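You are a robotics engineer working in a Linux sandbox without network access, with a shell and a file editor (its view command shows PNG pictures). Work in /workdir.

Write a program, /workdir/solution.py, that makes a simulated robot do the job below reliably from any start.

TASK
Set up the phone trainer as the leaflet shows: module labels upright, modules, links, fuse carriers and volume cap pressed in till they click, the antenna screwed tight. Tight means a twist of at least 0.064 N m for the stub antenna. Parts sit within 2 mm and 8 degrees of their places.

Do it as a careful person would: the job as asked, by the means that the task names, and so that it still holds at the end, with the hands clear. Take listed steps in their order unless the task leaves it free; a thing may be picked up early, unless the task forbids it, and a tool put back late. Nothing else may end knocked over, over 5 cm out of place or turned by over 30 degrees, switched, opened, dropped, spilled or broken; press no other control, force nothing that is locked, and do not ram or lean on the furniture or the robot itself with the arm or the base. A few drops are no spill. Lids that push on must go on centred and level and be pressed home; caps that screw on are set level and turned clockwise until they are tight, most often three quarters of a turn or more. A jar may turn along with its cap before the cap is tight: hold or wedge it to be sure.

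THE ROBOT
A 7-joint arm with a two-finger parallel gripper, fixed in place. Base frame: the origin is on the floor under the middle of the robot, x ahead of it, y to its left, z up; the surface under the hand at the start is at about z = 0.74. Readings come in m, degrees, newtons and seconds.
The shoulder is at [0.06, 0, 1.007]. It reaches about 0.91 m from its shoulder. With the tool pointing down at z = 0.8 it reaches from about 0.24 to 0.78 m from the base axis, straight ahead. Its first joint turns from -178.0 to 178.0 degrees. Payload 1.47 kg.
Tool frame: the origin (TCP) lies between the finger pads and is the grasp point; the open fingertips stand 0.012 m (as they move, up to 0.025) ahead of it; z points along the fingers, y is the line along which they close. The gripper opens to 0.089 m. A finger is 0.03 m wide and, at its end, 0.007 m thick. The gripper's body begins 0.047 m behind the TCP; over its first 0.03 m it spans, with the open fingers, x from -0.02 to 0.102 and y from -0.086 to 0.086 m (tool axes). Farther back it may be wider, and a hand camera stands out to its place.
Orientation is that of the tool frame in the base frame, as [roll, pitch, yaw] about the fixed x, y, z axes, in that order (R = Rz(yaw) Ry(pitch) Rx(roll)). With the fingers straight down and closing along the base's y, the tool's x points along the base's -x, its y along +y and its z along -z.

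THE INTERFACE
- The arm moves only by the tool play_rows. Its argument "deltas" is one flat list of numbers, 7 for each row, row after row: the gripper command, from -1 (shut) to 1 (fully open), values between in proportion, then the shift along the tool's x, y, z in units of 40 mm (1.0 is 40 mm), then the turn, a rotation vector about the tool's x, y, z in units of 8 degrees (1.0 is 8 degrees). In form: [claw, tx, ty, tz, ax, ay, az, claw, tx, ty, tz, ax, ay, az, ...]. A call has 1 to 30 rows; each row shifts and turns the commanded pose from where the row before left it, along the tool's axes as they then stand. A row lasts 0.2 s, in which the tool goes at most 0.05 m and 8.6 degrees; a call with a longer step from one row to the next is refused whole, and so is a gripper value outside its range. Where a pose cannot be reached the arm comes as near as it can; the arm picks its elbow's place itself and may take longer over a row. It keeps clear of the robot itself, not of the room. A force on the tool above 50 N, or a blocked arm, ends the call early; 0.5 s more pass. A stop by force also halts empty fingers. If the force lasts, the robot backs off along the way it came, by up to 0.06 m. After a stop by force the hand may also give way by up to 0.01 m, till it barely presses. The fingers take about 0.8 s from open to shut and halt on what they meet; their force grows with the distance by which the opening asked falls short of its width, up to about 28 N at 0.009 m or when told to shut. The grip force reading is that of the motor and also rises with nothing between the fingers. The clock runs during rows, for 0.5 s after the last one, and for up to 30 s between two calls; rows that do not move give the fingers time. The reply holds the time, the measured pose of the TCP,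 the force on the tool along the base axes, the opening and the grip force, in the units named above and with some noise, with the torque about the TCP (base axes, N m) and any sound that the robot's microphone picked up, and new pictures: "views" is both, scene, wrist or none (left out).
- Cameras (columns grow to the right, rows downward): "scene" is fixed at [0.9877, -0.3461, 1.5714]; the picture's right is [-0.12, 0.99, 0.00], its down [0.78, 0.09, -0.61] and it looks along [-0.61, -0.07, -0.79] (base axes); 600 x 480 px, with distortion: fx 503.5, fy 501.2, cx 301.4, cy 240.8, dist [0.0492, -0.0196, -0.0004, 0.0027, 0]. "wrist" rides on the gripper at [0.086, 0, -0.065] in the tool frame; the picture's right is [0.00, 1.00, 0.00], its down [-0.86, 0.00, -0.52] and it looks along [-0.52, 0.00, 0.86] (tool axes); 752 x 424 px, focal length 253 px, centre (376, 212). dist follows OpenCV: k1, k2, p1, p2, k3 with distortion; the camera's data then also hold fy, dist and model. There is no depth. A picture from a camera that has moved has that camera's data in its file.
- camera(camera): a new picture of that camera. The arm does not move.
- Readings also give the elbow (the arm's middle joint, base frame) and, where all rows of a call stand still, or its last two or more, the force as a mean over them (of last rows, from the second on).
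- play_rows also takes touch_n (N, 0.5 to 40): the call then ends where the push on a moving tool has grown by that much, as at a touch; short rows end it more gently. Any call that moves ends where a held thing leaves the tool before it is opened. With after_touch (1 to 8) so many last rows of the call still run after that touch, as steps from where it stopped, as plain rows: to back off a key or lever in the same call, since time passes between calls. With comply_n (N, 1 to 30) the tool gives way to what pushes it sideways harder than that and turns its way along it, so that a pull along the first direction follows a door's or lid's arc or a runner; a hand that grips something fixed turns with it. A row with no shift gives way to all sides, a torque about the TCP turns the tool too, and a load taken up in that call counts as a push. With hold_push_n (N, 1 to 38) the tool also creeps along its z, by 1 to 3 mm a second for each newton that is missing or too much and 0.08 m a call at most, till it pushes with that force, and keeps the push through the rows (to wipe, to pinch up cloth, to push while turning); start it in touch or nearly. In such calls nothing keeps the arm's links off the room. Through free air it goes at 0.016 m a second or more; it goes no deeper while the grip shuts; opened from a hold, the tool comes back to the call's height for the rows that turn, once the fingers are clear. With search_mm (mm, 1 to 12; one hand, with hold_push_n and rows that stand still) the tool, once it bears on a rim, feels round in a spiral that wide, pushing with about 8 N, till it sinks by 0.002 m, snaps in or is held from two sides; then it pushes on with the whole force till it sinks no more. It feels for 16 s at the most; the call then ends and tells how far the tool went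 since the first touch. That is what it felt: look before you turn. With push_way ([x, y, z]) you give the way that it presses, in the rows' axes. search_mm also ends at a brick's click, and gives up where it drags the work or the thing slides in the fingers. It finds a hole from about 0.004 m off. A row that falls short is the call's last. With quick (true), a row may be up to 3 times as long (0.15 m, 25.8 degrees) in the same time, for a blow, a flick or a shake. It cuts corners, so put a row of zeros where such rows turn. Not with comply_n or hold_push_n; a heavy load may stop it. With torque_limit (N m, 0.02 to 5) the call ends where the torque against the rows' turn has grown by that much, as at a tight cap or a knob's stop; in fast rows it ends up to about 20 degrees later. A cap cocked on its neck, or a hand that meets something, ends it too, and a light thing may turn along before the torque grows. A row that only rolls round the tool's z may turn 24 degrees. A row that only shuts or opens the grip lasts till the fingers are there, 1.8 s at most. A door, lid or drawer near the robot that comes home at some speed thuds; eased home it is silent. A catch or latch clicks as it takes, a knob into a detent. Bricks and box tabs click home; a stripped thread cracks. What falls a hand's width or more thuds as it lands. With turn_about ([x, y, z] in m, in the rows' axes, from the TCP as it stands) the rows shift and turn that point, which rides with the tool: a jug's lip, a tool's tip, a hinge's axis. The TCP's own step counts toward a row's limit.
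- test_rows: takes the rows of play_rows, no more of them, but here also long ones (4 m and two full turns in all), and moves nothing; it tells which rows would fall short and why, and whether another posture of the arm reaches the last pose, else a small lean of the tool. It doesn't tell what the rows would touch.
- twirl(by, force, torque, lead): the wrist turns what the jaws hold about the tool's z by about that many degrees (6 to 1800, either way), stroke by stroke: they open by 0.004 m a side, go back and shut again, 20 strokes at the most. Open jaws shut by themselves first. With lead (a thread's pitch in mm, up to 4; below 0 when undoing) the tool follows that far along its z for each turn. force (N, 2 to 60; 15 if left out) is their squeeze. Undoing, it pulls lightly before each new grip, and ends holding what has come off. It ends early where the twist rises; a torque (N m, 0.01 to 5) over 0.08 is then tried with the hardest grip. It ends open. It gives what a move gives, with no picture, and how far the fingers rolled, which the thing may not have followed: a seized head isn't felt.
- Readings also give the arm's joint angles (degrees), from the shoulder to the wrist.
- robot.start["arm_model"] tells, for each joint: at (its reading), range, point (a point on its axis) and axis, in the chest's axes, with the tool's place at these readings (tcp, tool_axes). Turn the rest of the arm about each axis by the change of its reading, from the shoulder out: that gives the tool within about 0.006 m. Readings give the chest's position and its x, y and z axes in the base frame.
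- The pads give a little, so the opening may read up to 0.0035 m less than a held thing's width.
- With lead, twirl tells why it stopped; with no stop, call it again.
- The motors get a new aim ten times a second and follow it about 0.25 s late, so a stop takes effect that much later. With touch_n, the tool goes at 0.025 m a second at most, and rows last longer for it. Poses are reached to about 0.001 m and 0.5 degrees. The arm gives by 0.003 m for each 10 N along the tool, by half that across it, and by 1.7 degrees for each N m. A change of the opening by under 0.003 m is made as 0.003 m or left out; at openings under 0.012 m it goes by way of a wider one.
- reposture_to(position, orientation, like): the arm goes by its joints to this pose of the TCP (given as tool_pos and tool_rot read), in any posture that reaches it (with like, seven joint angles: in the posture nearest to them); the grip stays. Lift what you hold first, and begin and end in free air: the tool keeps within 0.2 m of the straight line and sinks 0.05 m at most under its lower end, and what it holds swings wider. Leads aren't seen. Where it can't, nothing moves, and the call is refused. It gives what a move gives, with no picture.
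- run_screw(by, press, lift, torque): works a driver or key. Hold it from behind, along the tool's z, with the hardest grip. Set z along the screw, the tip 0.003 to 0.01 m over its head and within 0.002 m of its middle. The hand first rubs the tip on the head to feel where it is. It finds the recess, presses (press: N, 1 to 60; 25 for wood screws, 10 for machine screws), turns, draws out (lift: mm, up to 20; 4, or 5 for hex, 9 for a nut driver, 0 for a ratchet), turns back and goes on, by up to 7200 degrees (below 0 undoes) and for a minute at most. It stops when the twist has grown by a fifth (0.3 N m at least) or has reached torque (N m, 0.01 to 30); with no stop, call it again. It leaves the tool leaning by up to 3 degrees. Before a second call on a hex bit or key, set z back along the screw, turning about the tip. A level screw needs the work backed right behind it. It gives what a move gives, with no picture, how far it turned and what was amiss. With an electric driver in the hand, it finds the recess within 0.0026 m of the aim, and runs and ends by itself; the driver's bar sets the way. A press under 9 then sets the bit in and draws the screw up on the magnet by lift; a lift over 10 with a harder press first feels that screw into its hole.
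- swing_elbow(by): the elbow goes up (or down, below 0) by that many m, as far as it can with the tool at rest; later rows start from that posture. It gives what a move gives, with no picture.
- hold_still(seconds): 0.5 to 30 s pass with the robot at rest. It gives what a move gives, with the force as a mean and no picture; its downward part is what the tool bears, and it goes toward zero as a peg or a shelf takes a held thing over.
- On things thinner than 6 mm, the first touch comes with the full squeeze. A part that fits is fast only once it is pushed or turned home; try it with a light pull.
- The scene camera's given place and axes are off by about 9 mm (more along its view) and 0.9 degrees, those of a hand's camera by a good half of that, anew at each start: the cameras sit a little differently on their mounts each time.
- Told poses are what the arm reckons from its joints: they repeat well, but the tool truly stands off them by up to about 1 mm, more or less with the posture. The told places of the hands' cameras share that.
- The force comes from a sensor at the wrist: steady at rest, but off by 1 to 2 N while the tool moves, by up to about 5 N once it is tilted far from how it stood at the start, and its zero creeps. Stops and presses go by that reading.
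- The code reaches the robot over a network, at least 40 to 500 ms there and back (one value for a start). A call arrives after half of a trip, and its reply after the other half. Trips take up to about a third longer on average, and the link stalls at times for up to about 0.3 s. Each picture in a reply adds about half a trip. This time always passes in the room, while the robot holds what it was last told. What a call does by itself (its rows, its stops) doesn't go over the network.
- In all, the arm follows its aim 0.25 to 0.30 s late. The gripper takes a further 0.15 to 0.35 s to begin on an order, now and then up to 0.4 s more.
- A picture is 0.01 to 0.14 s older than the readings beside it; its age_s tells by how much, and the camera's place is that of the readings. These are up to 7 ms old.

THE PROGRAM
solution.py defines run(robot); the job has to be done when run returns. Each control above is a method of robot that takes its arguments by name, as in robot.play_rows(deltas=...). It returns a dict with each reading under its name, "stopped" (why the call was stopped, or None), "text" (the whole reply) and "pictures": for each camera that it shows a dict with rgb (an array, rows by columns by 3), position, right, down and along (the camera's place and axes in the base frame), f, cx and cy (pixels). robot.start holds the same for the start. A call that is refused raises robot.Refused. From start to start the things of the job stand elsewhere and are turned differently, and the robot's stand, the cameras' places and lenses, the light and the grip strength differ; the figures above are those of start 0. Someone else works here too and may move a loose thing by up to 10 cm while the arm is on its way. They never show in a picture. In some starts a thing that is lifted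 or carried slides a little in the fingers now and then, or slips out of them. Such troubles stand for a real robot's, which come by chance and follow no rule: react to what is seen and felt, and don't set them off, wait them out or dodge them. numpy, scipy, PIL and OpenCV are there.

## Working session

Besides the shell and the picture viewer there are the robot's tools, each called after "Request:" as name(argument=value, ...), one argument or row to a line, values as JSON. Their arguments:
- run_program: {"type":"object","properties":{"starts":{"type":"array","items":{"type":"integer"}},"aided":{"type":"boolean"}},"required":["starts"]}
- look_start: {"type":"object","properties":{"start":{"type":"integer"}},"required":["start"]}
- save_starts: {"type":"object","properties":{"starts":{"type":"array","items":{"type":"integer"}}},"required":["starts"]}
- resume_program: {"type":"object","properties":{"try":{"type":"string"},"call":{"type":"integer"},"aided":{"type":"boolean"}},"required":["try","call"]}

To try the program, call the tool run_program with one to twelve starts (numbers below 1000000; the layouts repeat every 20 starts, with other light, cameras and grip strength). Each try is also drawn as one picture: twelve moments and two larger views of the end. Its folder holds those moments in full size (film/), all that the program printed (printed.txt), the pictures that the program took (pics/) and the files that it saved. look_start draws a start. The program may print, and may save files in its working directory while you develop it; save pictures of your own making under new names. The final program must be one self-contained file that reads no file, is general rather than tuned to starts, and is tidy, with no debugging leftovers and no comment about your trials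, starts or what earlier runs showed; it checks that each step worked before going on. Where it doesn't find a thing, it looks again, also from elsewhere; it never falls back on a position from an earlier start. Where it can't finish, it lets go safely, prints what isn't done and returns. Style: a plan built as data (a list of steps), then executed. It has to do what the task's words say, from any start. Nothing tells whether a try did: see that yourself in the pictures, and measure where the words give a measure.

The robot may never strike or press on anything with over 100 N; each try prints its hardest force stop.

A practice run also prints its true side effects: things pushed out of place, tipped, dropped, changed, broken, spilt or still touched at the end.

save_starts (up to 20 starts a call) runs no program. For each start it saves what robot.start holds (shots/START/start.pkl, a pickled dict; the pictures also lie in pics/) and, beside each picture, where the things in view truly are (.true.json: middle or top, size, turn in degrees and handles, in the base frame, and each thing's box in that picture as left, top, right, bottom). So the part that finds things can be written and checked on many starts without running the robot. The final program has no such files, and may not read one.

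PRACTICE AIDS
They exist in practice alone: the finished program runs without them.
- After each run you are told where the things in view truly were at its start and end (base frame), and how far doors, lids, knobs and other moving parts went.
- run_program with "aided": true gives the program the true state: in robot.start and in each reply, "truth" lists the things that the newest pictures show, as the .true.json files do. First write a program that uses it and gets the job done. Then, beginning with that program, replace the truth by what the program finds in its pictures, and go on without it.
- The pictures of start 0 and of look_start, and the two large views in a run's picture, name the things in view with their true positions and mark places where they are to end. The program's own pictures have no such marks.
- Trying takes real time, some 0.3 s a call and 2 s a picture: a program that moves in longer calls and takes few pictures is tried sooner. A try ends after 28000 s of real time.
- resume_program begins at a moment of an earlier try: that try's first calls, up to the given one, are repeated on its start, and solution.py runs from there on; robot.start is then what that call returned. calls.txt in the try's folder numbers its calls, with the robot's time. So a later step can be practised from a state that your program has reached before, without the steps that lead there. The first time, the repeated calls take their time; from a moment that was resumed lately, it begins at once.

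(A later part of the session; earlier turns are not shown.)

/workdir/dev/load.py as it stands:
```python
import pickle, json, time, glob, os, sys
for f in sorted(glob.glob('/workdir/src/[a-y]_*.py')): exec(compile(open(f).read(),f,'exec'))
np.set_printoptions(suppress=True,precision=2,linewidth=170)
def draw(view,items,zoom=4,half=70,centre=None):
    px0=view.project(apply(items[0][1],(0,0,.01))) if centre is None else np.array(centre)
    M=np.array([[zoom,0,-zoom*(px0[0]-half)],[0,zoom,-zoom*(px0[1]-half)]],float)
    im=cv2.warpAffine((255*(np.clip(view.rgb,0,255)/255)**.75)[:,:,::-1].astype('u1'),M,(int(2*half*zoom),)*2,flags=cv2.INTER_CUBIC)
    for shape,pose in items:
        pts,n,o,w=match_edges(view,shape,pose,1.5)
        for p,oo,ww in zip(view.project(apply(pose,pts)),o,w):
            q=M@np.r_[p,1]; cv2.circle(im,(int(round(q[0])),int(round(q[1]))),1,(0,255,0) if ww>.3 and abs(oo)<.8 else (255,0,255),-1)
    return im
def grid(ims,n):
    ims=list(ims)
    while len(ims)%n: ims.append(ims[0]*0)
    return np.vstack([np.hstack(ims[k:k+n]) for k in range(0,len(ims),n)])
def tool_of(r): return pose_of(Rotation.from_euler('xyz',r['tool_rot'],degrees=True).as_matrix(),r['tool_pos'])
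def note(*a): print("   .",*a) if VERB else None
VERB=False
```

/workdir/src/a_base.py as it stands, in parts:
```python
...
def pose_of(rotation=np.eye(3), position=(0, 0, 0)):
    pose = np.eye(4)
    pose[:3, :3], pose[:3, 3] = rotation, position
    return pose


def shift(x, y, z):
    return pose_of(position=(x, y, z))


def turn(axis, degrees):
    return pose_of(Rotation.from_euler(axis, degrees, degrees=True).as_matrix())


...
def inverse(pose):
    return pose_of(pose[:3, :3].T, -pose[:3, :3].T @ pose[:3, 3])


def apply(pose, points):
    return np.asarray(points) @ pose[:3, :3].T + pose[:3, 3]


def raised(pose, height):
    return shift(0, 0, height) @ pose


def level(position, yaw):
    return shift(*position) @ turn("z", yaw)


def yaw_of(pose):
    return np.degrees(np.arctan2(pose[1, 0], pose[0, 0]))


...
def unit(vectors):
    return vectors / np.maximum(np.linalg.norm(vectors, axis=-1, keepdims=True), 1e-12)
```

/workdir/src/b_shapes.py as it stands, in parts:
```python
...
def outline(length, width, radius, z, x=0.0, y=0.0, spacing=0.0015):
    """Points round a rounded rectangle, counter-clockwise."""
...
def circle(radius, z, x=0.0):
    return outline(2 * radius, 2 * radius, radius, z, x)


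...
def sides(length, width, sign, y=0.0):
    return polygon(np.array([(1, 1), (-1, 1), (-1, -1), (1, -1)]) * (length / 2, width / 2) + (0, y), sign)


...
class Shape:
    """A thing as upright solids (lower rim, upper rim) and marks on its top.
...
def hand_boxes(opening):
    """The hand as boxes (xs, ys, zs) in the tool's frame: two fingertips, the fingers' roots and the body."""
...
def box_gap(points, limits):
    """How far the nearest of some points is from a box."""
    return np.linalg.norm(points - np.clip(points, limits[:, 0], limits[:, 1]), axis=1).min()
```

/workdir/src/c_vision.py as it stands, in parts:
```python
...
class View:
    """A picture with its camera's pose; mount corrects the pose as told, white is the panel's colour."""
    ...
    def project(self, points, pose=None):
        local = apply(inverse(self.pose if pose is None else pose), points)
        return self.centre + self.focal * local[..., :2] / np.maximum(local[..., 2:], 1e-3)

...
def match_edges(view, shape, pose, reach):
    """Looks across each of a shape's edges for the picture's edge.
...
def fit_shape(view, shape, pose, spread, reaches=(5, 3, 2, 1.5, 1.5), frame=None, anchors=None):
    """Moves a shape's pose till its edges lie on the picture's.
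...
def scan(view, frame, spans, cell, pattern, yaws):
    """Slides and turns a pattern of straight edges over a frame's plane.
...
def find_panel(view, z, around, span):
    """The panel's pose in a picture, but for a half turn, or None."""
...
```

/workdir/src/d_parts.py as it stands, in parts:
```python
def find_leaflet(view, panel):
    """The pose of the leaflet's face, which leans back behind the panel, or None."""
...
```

View /workdir/dev/a.png

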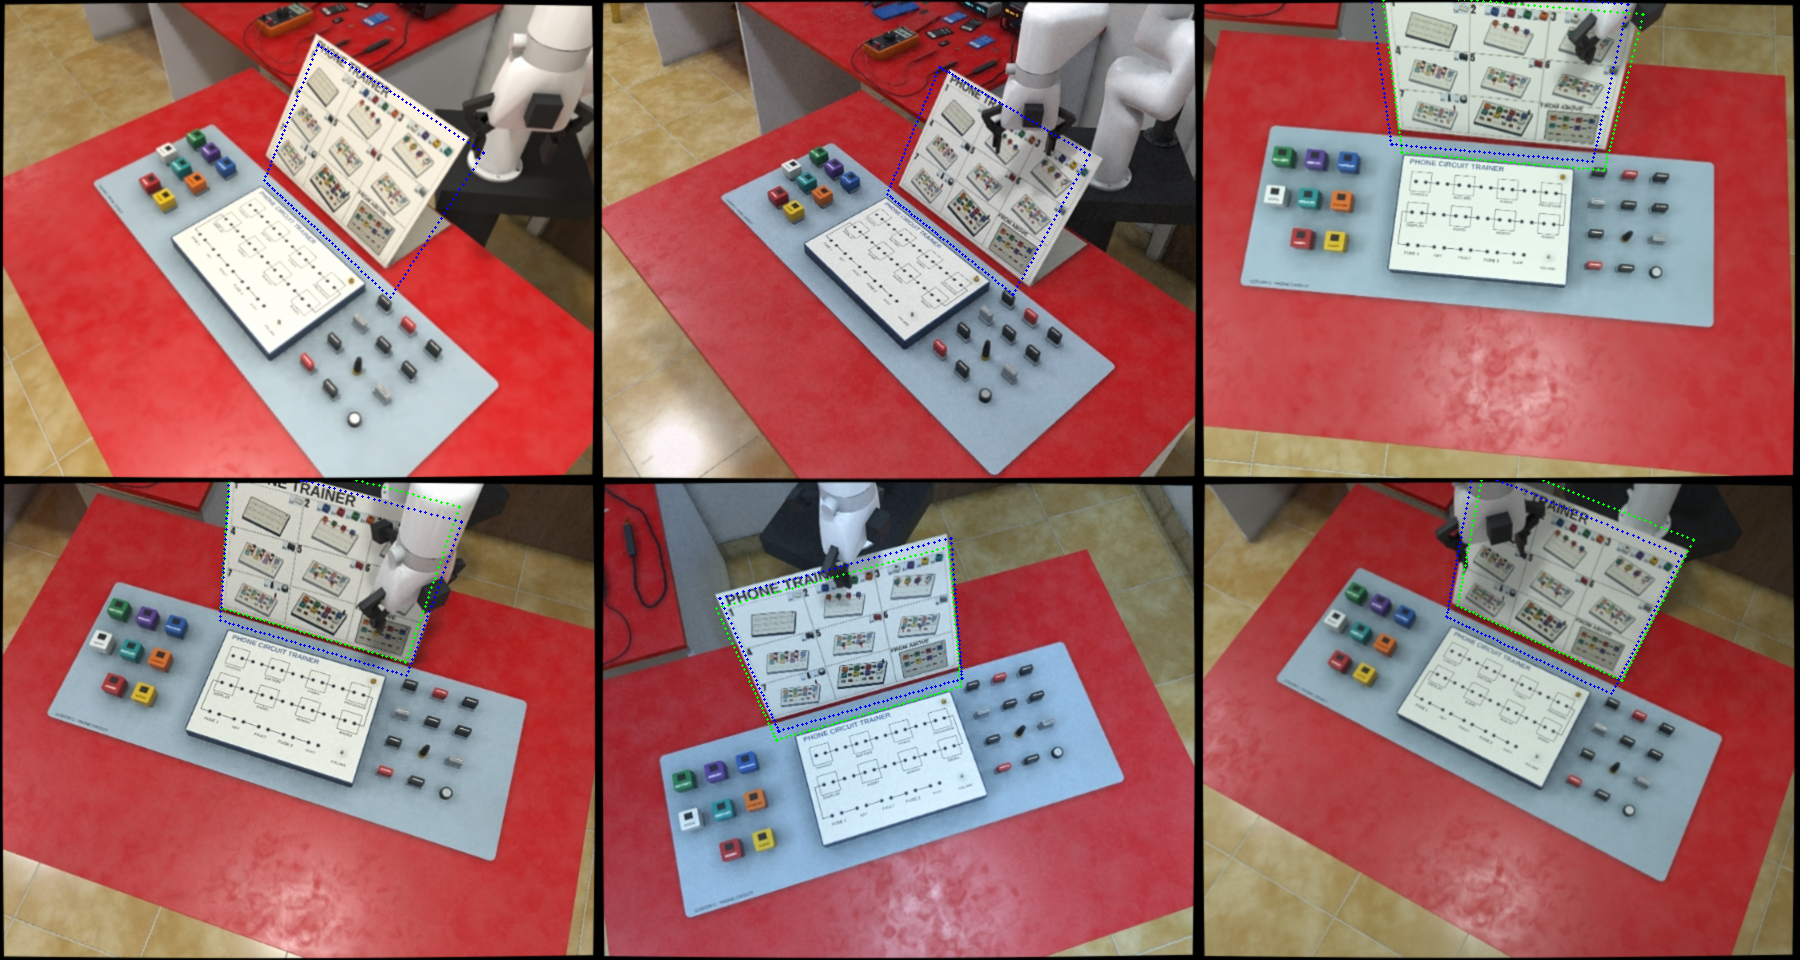

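```bash
cd /workdir; cat > dev/t7.py <<'E'
exec(open('dev/load.py').read())
C={0:[(317,35),(468,140),(386,268),(265,160)],6:[(348,67),(502,157),(433,284),(290,185)],16:[(116,117),(352,55),(361,187),(171,243)]}
VS={}
for s in range(20):
    d=pickle.load(open(f'shots/{s}/start.pkl','rb'))
    v=View(d['pictures']['scene']); f=scan(v,shift(.3,-.3,.77),(.6,.6),.004,sides(*PANEL_FACE,1),range(0,180,3))[0][1]
    p,_=fit_shape(v,PANEL,f,(.02,.02,.02,1,1,3),(6,4,2,1.5,1.5)); VS[s]=(v,p)
X=[]
for k in range(4):
    r=least_squares(lambda x:np.concatenate([VS[s][0].project(apply(VS[s][1],x))-C[s][k] for s in C]),[0,.2,.1]); print(r.x*1e3,r.fun); X.append(r.x)
X=np.array(X); print(np.linalg.norm(X-np.roll(X,-1,0),axis=1))
# edge fit over all starts
def model(x): return shift(x[0],x[1],x[2])@turn('x',90-x[3]*1e3)@shift(0,x[5]/2,0)
b=(X[2]+X[3])/2; t=(X[0]+X[1])/2
x=np.r_[b,np.degrees(np.arctan2(t[1]-b[1],t[2]-b[2]))/1e3,np.linalg.norm(X[0]-X[1]),np.linalg.norm(t-b)]
for it in range(5):
    sh=Shape([],[(outline(x[4],x[5],.001,0,spacing=.01),1)]); D=[]
    for s,(v,p) in VS.items():
        pts,n,o,w=match_edges(v,sh,p@model(x),5 if it<2 else 3); D.append((v,p,pts/(x[4],x[5],1),n,v.project(apply(p@model(x),pts))+o[:,None]*n,w))
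    f=lambda y:np.concatenate([np.sum((v.project(apply(p@model(y),q*(y[4],y[5],1)))-t)*n,1)*w for v,p,q,n,t,w in D])
    r=least_squares(f,x,loss='cauchy',f_scale=.7,x_scale=.001); x=r.x; print(x*1e3,np.median(abs(r.fun)))
mount,pp=pickle.load(open('dev/cal3b.pkl','rb'))
S=pickle.load(open('runs/004_start3/shots.pkl','rb')); S3=pickle.load(open('runs/003_start3/shots.pkl','rb'))
W=[View(r['pictures']['wrist'],mount) for r in list(S.values())[:8]+[S[k] for k in('m0','m1','m2','l0','l1')]+[r for r in S3 if 'wrist' in r.get('pictures',{})]]
for it in range(5):
    sh=Shape([],[(outline(x[4],x[5],.001,0,spacing=.01),1)]); D=[]
    for v,p in [(v,pp) for v in W]+[VS[3]]:
        pts,n,o,w=match_edges(v,sh,p@model(x),7 if it<2 else 3)
        if len(pts): D.append((v,p,pts/(x[4],x[5],1),n,v.project(apply(p@model(x),pts))+o[:,None]*n,w))
    r=least_squares(f,x,loss='cauchy',f_scale=.7,x_scale=.001); x=r.x; print(x*1e3,np.median(abs(r.fun)))
ims=[]
for v in [W[0],W[3],W[8]]+W[13:18]:
    im=v.rgb[:,:,::-1].astype('u1').copy()
    for q in v.project(apply(pp@model(x),sh.marks[0][0])): cv2.circle(im,(int(np.clip(q[0],-9,999)),int(np.clip(q[1],-9,999))),1,(0,255,0),-1)
    ims.append(im)
cv2.imwrite('dev/a.png',cv2.resize(grid(ims,2),None,fx=.8,fy=.8,interpolation=cv2.INTER_AREA))
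E
python dev/t7.py
```

```text
[-201.3   305.35  258.5 ] [ 2.02  5.14 -6.43 -3.72  0.67 -3.56]
[203.28 294.15 264.9 ] [ 12.91   5.81 -13.78  -6.1   -1.32   1.07]
[201.31 160.26  14.17] [ 11.36  10.34 -13.99  -8.41  -1.62  -2.58]
[-205.46  155.9     5.23] [ 0.33  6.02 -1.37 -5.35 -0.36 -1.17]
[0.4  0.28 0.41 0.29]
[ -0.19 172.19 -27.71  30.56 419.87 301.01] 0.23161782385494448
[ -0.22 172.92 -29.35  30.75 420.78 301.1 ] 0.21242025094185718
[ -0.23 172.5  -28.83  30.76 420.54 300.88] 0.09485292982116898
[ -0.23 172.44 -28.71  30.73 420.44 300.89] 0.09636534803056528
[ -0.22 172.41 -28.64  30.73 420.41 300.85] 0.09561506097782184
[  0.66 180.32 -28.03  30.73 425.46 301.22] 0.09320779932515946
[  0.16 181.83 -29.11  30.48 427.94 301.62] 0.2406025088444929
[  0.09 181.81 -29.07  30.47 427.95 301.58] 0.1654392607112544
[  0.07 181.81 -29.07  30.46 427.97 301.56] 0.1638063478256885
[  0.03 181.8  -29.06  30.46 428.03 301.55] 0.16553109049489975
```

View /workdir/dev/a.png

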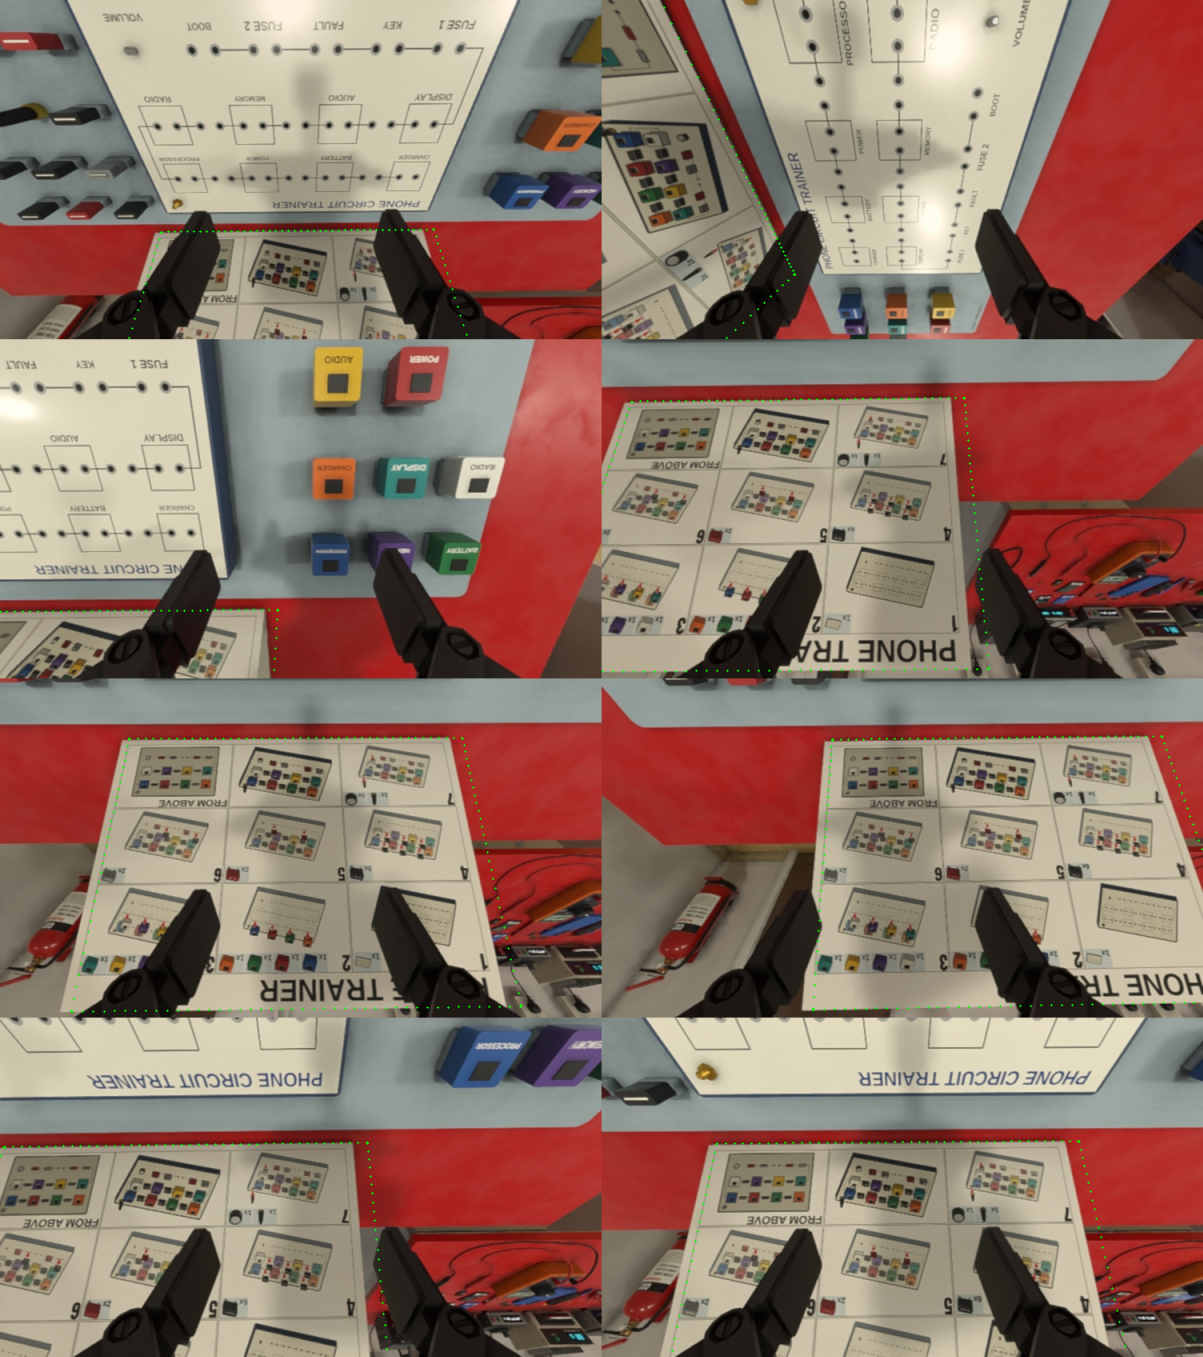

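```bash
cd /workdir; sed -i 's/^LEAFLET_FACE = .*/LEAFLET_FACE = (0.420, 0.301)/; s/^LEAFLET_LEAN = .*/LEAFLET_LEAN = 30.5/' src/a_base.py
cat > src/e_chain.py <<'E'
# ---------------------------------------------------------------- the arm

class Chain:
    """The arm's joints and links, to choose postures that keep clear of the leaflet."""

    SWINGS = (0, 20, -20, 40, -40, 60, -60, 75, 90)

    def __init__(self, start):
        model = start["arm_model"]
        chest = pose_of(np.transpose(start["chest axes"]), start["chest position"])
        self.zero, self.limits = np.array(model["at"]), np.array(model["range"])
        self.points, self.axes = apply(chest, model["point"]), unit(np.array(model["axis"]) @ chest[:3, :3].T)
        self.tool = chest @ pose_of(np.transpose(model["tool_axes"]), model["tcp"])
        self.shoulder = self.points[1]
        self.obstacle = None

    def forward(self, joints):
        """The tool's pose, and each joint's point and axis."""
        pose, points, axes = np.eye(4), [], []
        for point, axis, change in zip(self.points, self.axes, np.radians(joints - self.zero)):
            points.append(apply(pose, point))
            axes.append(pose[:3, :3] @ axis)
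            rotation = cv2.Rodrigues(axis * change)[0]
            pose = pose @ pose_of(rotation, point - rotation @ point)
        return pose @ self.tool, np.array(points), np.array(axes)

    def solve(self, pose, seed):
        """Joint angles for a pose, near the seed and with its swing (the third joint); or None."""
        joints = np.array(seed, float)
        for _ in range(40):
            now, points, axes = self.forward(joints)
            miss = np.r_[pose[:3, 3] - now[:3, 3], 0.3 * cv2.Rodrigues(pose[:3, :3] @ now[:3, :3].T)[0].ravel()]
            if np.linalg.norm(miss) < 0.0003:
                joints = (joints + 180) % 360 - 180
                free = np.all((joints > self.limits[:, 0] + 5) & (joints < self.limits[:, 1] - 5))
                return joints if free and joints[3] > 36 else None
            slopes = np.vstack([np.cross(axes, now[:3, 3] - points).T, 0.3 * axes.T])
            slopes[:, 2] = 0
            change = slopes.T @ np.linalg.solve(slopes @ slopes.T + 1e-4 * np.eye(6), miss)
            joints += np.degrees(change / max(1, np.abs(change).max() / 0.35))
        return None

    def room(self, joints):
        """How far the arm and the open hand keep from the obstacle."""
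        if self.obstacle is None:
            return np.inf
        tool, points, axes = self.forward(joints)
        elbow, wrist, ahead = points[3], points[4], tool[:3, 2]
        forearm = wrist - 0.17 * axes[4]
        links = [(points[1], points[2] - 0.06 * axes[2], 0.05), (wrist, points[6] - 0.07 * ahead, 0.045),
                 (points[6] - 0.1 * ahead, tool[:3, 3] - 0.09 * ahead, 0.05), (forearm, wrist, 0.045)]
        for side in (-1, 1):
            links += [(elbow + side * 0.045 * axes[3], forearm, 0.046), (elbow + side * 0.045 * axes[3], elbow, 0.05),
                      (forearm, wrist + side * 0.05 * axes[5], 0.042)]
        gaps = [box_gap(apply(inverse(tool), self.obstacle), limits) for limits in hand_boxes(0.06)[-3:]]
        for start, end, radius in links:
            share = np.clip((self.obstacle - start) @ (end - start) / np.sum((end - start) ** 2), 0, 1)
            gaps.append(np.linalg.norm(self.obstacle - start - share[:, None] * (end - start), axis=1).min() - radius)
        return min(gaps)

    def posture(self, *poses):
        """The joint angles for the first pose whose swing suits all the poses best, and the room it leaves."""
        toward = np.degrees(np.arctan2(*(poses[0][:3, 3] - self.shoulder)[1::-1]))
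        roll = (toward - yaw_of(poses[0] @ turn("z", 90)) - 90 + 180) % 360 - 180
        seeds = {0: (toward, 45, 0, 75, 0, 45, roll)}
        best = (-np.inf, None, -np.inf)
        for swing in self.SWINGS:
            seed = np.array(seeds[min(seeds, key=lambda known: abs(known - swing))], float)
            seed[2] = swing
            first = self.solve(poses[0], seed)
            if first is None:
                continue
            seeds[swing] = first
            solved = [first] + [self.solve(pose, first) for pose in poses[1:]]
            if all(joints is not None for joints in solved):
                room = min(self.room(joints) for joints in solved)
                best = max(best, (min(room, 0.06) - 0.0001 * abs(swing), first, room), key=lambda option: option[0])
                if room > 0.06:
                    break
        return best[1:]


E
cat > dev/t8.py <<'E'
exec(open('dev/load.py').read())
for s in range(20):
    d=pickle.load(open(f'shots/{s}/start.pkl','rb'))
    v=View(d['pictures']['scene']); p=find_panel(v,.77,(.3,-.3),.6); t0=time.time(); l=find_leaflet(v,p)
    if l is None: print(s,None); continue
    r=inverse(p)@l; print(s,apply(r,(0,-.15,0))*1e3,apply(r,(0,.15,0))*1e3,round(yaw_of(r),1))
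    if s==3: r3=r; st=d
mount,pp=pickle.load(open('dev/cal3b.pkl','rb'))
ch=Chain(st); g=np.stack(np.meshgrid(np.linspace(-.21,.21,43),np.linspace(-.15,.15,16),[0]),-1).reshape(-1,3); ch.obstacle=apply(pp@r3,g)
print('blocked',ch.room(np.array([-90.4,68.8,46.8,35.7,-43.2,85.1,-19.6])),'free',ch.room(np.array([-56.4,60.9,50.5,63.4,-44.9,73.7,34.3])))
for name,(u,v),yaw,tl in [('red',(-.336,-.07),-90,(15,20,25,30,35,40,50)),('white',(-.4,.01),-90,(10,15,20,25)),('yellow',(-.272,-.07),-90,(10,15,20,25,30)),('teal',(-.336,.01),-90,(0,10,15,25,40)),('green',(-.4,.09),-90,(0,10,20)),('orange',(-.272,.01),-90,(0,10,30,40)),('row1',(.042,.062),-90,(0,15,20,25,30,35)),('row1l',(-.126,.062),-90,(0,15,20,30)),('row2',(-.042,0),-90,(0,20,25,30,40)),('fuse1',(-.126,-.064),0,(0,)),('link',(.276,-.07),0,(0,)),('ant',(.146,.096),0,(0,)),('ant',(.146,.096),180,(0,)),('sv',(-.3,.095),-90,(20,)),('sv',(.3,.095),-90,(20,))]:
    for t in tl:
        T=pp@shift(u,v,.15 if name=='sv' else .01 if name[:3] not in('row','fus') else .028)@turn('z',yaw)@turn('x',180)@turn('y',t); t0=time.time()
        q,room=ch.posture(T,raised(T,.06)); print(name,t,None if q is None else q.round(),round(room*1e3,0),round(time.time()-t0,2))
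E
python dev/t8.py
```

```text
0 [-58.84 191.62 -28.61] [-54.32 342.28 230.78] -1.7
1 [ 15.49 177.79 -28.12] [ 14.02 329.68 230.58] 0.7
2 [  3.13 183.94 -28.66] [  2.19 335.53 230.22] 0.5
3 [ 14.66 181.84 -28.15] [ 13.96 333.09 230.93] 0.3
4 [ -1.68 179.6  -27.57] [  1.37 332.88 230.3 ] -1.0
5 [ 20.18 175.58 -28.2 ] [ 22.32 327.71 230.35] -0.7
6 [  2.45 186.16 -28.06] [  3.22 337.91 230.73] 0.1
7 [  3.   183.21 -28.04] [  3.92 334.53 231.  ] -0.3
8 [-55.4  184.32 -28.  ] [-57.24 336.12 230.76] 0.9
9 [ -2.18 173.66 -28.25] [ -1.06 323.46 231.66] 0.1
10 [ -0.22 172.62 -27.98] [  0.71 324.71 230.61] -0.1
11 [ -0.92 174.13 -28.29] [ -1.26 325.45 230.75] 0.1
12 [ -0.18 173.18 -27.37] [  0.08 325.11 231.31] -0.1
13 [ -0.14 173.14 -28.1 ] [  0.35 324.13 231.13] -0.0
14 [ -0.1  173.89 -28.1 ] [ -0.57 324.91 231.11] 0.2
15 [ -0.02 172.85 -27.97] [ -1.61 325.35 230.37] 0.3
16 [ -0.01 172.86 -27.9 ] [ -0.58 325.05 230.63] 0.1
17 [  0.21 173.2  -28.13] [ -0.7  324.23 231.08] 0.1
18 [  0.31 171.6  -27.92] [ -0.85 326.86 228.77] 0.2
19 [ -0.19 175.51 -28.73] [ -0.83 326.58 230.46] 0.3
blocked 0.011837025504811423 free 0.03796208330398618
red 15 None -inf 0.05
red 20 None -inf 0.01
red 25 [-81.  68.   0.  49.  21.  45. -48.] 14.0 0.02
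red 30 [-81.  64.   0.  57.  29.  38. -56.] 28.0 0.02
red 35 [-81.  62.   0.  62.  39.  32. -65.] 33.0 0.02
red 40 [-81.  61.   0.  65.  51.  29. -76.] 35.0 0.02
red 50 [-81.  60.   0.  68.  76.  28. -99.] 35.0 0.02
white 10 None -inf 0.05
white 15 [-88.  69.   0.  42.  12.  58. -48.] 9.0 0.02
white 20 [-88.  64.   0.  53.  18.  50. -53.] 32.0 0.02
white 25 [-89.  61.   0.  60.  25.  43. -60.] 39.0 0.02
yellow 10 None -inf 0.01
yellow 15 [-76.  63.   0.  53.  10.  51. -36.] 36.0 0.02
yellow 20 [-76.  59.   0.  62.  15.  42. -41.] 53.0 0.02
yellow 25 [-76.  57.   0.  69.  23.  35. -47.] 60.0 0.02
yellow 30 [-76.  55.   0.  74.  32.  29. -56.] 63.0 0.0
teal 0 None -inf 0.01
teal 10 [-83.  58.   0.  61.   8.  53. -42.] 59.0 0.02
teal 15 [-83.  55.   0.  69.  13.  45. -47.] 67.0 0.0
teal 25 [-84.  51.   0.  79.  29.  34. -61.] 69.0 0.0
teal 40 [-70.  51. -20.  85.  79.  37. -98.] 60.0 0.02
green 0 [-89.  61.   0.  53.   0.  66. -44.] 49.0 0.02
green 10 [-91.  54.   0.  69.   9.  51. -52.] 68.0 0.0
green 20 [-93.  49.   0.  79.  23.  40. -64.] 69.0 0.0
orange 0 [-77.  56.   0.  62.   0.  62. -32.] 71.0 0.0
orange 10 [-78.  49.   0.  78.   8.  45. -38.] 89.0 0.0
orange 30 [-63.  45. -20.  93.  63.  32. -81.] 65.0 0.01
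orange 40 [ -63.   44.  -20.   96.   86.   32. -102.] 51.0 0.02
row1 0 [-50.  25.   0. 113.   0.  42.  -5.] 127.0 0.0
row1 15 [-50.  19.   0. 128.   4.  18.  -9.] 75.0 0.0
row1 20 [-73.  20.  20. 132. -18.  10.   7.] 54.0 0.02
row1 25 [ 12.  36. -60. 128.  83.  27. -65.] 36.0 0.02
row1 30 [ -78.   29.   40.  118.  111.  -19. -119.] 82.0 0.02
row1 35 [-105.   55.   75.  128.   70.  -46.  -97.] 31.0 0.04
row1l 0 [-67.  31.   0. 103.   0.  46. -22.] 127.0 0.0
row1l 15 [-68.  25.   0. 117.  14.  24. -35.] 67.0 0.0
row1l 20 [-30.  32. -40. 117.  58.  30. -67.] 59.0 0.02
row1l 30 [-29.  31. -40. 120.  83.  26. -89.] 40.0 0.02
row2 0 [-58.  37.   0.  93.   0.  50. -13.] 135.0 0.0
row2 20 [-58.  29.   0. 114.  14.  18. -25.] 98.0 0.0
row2 25 [-57.  28.   0. 117.  26.  11. -36.] 76.0 0.0
row2 30 [-54.  28.   0. 118.  50.   6. -58.] 62.0 0.0
row2 40 [ -53.   30.    0.  112.  109.    5. -115.] 80.0 0.0
fuse1 0 [ -63.   56.    0.   59.    0.   65. -108.] 70.0 0.0
link 0 [-29.  57.   0.  62.   0.  62. -74.] 69.0 0.0
ant 0 [-39.  22.   0. 122.   0.  37. -84.] 44.0 0.02
ant 0 [-39.  22.   0. 122.   0.  37.  96.] 43.0 0.02
sv 20 [-87.  23.   0.  98.  19.  45. -54.] 117.0 0.0
sv 20 [-20.   5.   0. 124. -15.  33.  36.] 114.0 0.0
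```

```bash
cd /workdir; cat > dev/t9.py <<'E'
exec(open('dev/load.py').read())
g=np.stack(np.meshgrid(np.linspace(-.21,.21,43),np.linspace(-.15,.15,16),[0]),-1).reshape(-1,3)
for s in (0,1,2,3,5,6,8,9,10,14,19):
    d=pickle.load(open(f'shots/{s}/start.pkl','rb')); th=json.load(open(f'shots/{s}/pics/000_scene.true.json'))['things']
    v=View(d['pictures']['scene']); p=find_panel(v,.77,(.3,-.3),.6); r=inverse(p)@find_leaflet(v,p)
    pp=level((*th[0]['centre'][:2],.774),th[0]['yaw']); ch=Chain(d); ch.obstacle=apply(pp@r,g); out=[]
    for name,tl in (('red p',(25,30,35,40,45)),('white',(15,20,25,30)),('yellow',(15,20))):
        t=[x for x in th if x['name'].startswith(name)][0]; out.append(name)
        for k in tl:
            T=level((*t['centre'][:2],.7735),t['yaw'])@turn('z',-90)@turn('x',180)@turn('y',k)@shift(0,0,-.0145); q,room=ch.posture(T,raised(T,.06)); out.append('-' if q is None else '%d/%d'%(room*1e3,q[2]))
    print(s,th[0]['centre'],ch.shoulder,*out)
E
python dev/t9.py
```

```text
0 [0.423, -0.492, 0.764] [0.06 0.   1.01] red p -4/0 19/0 27/0 30/0 31/0 white - 16/0 31/0 36/0 yellow 16/0 43/0
1 [0.414, -0.484, 0.764] [0.06 0.   1.01] red p 25/0 34/0 39/0 40/0 40/0 white 17/0 37/0 43/0 61/75 yellow 42/0 58/0
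2 [0.417, -0.495, 0.764] [0.06 0.   1.01] red p 9/0 26/0 31/0 34/0 34/0 white - 28/0 37/0 54/90 yellow 27/0 49/0
3 [0.414, -0.484, 0.764] [0.06 0.   1.01] red p 25/0 35/0 39/0 41/0 41/0 white 16/0 37/0 43/0 58/75 yellow 42/0 58/0
5 [0.414, -0.484, 0.764] [0.06 0.   1.01] red p 25/0 35/0 39/0 41/0 41/0 white 17/0 37/0 55/90 65/75 yellow 43/0 58/0
6 [0.422, -0.496, 0.764] [0.06 0.   1.01] red p 3/0 22/0 29/0 31/0 32/0 white - 25/0 35/0 53/90 yellow 21/0 46/0
8 [0.415, -0.498, 0.764] [0.06 0.   1.01] red p -4/0 18/0 25/0 28/0 29/0 white - 20/0 31/0 34/0 yellow 17/0 43/0
9 [0.414, -0.484, 0.764] [ 0.06 -0.    1.01] red p 23/0 33/0 36/0 38/0 37/0 white 18/0 35/0 40/0 61/90 yellow 42/0 56/0
10 [0.414, -0.484, 0.764] [0.06 0.   1.01] red p 25/0 34/0 38/0 39/0 39/0 white 19/0 36/0 42/0 61/90 yellow 43/0 57/0
14 [0.414, -0.484, 0.764] [0.06 0.   1.01] red p 24/0 34/0 38/0 39/0 39/0 white 18/0 36/0 42/0 61/90 yellow 42/0 57/0
19 [0.414, -0.484, 0.764] [0.06 0.   1.01] red p 25/0 34/0 38/0 40/0 40/0 white 18/0 37/0 43/0 59/90 yellow 42/0 57/0
```

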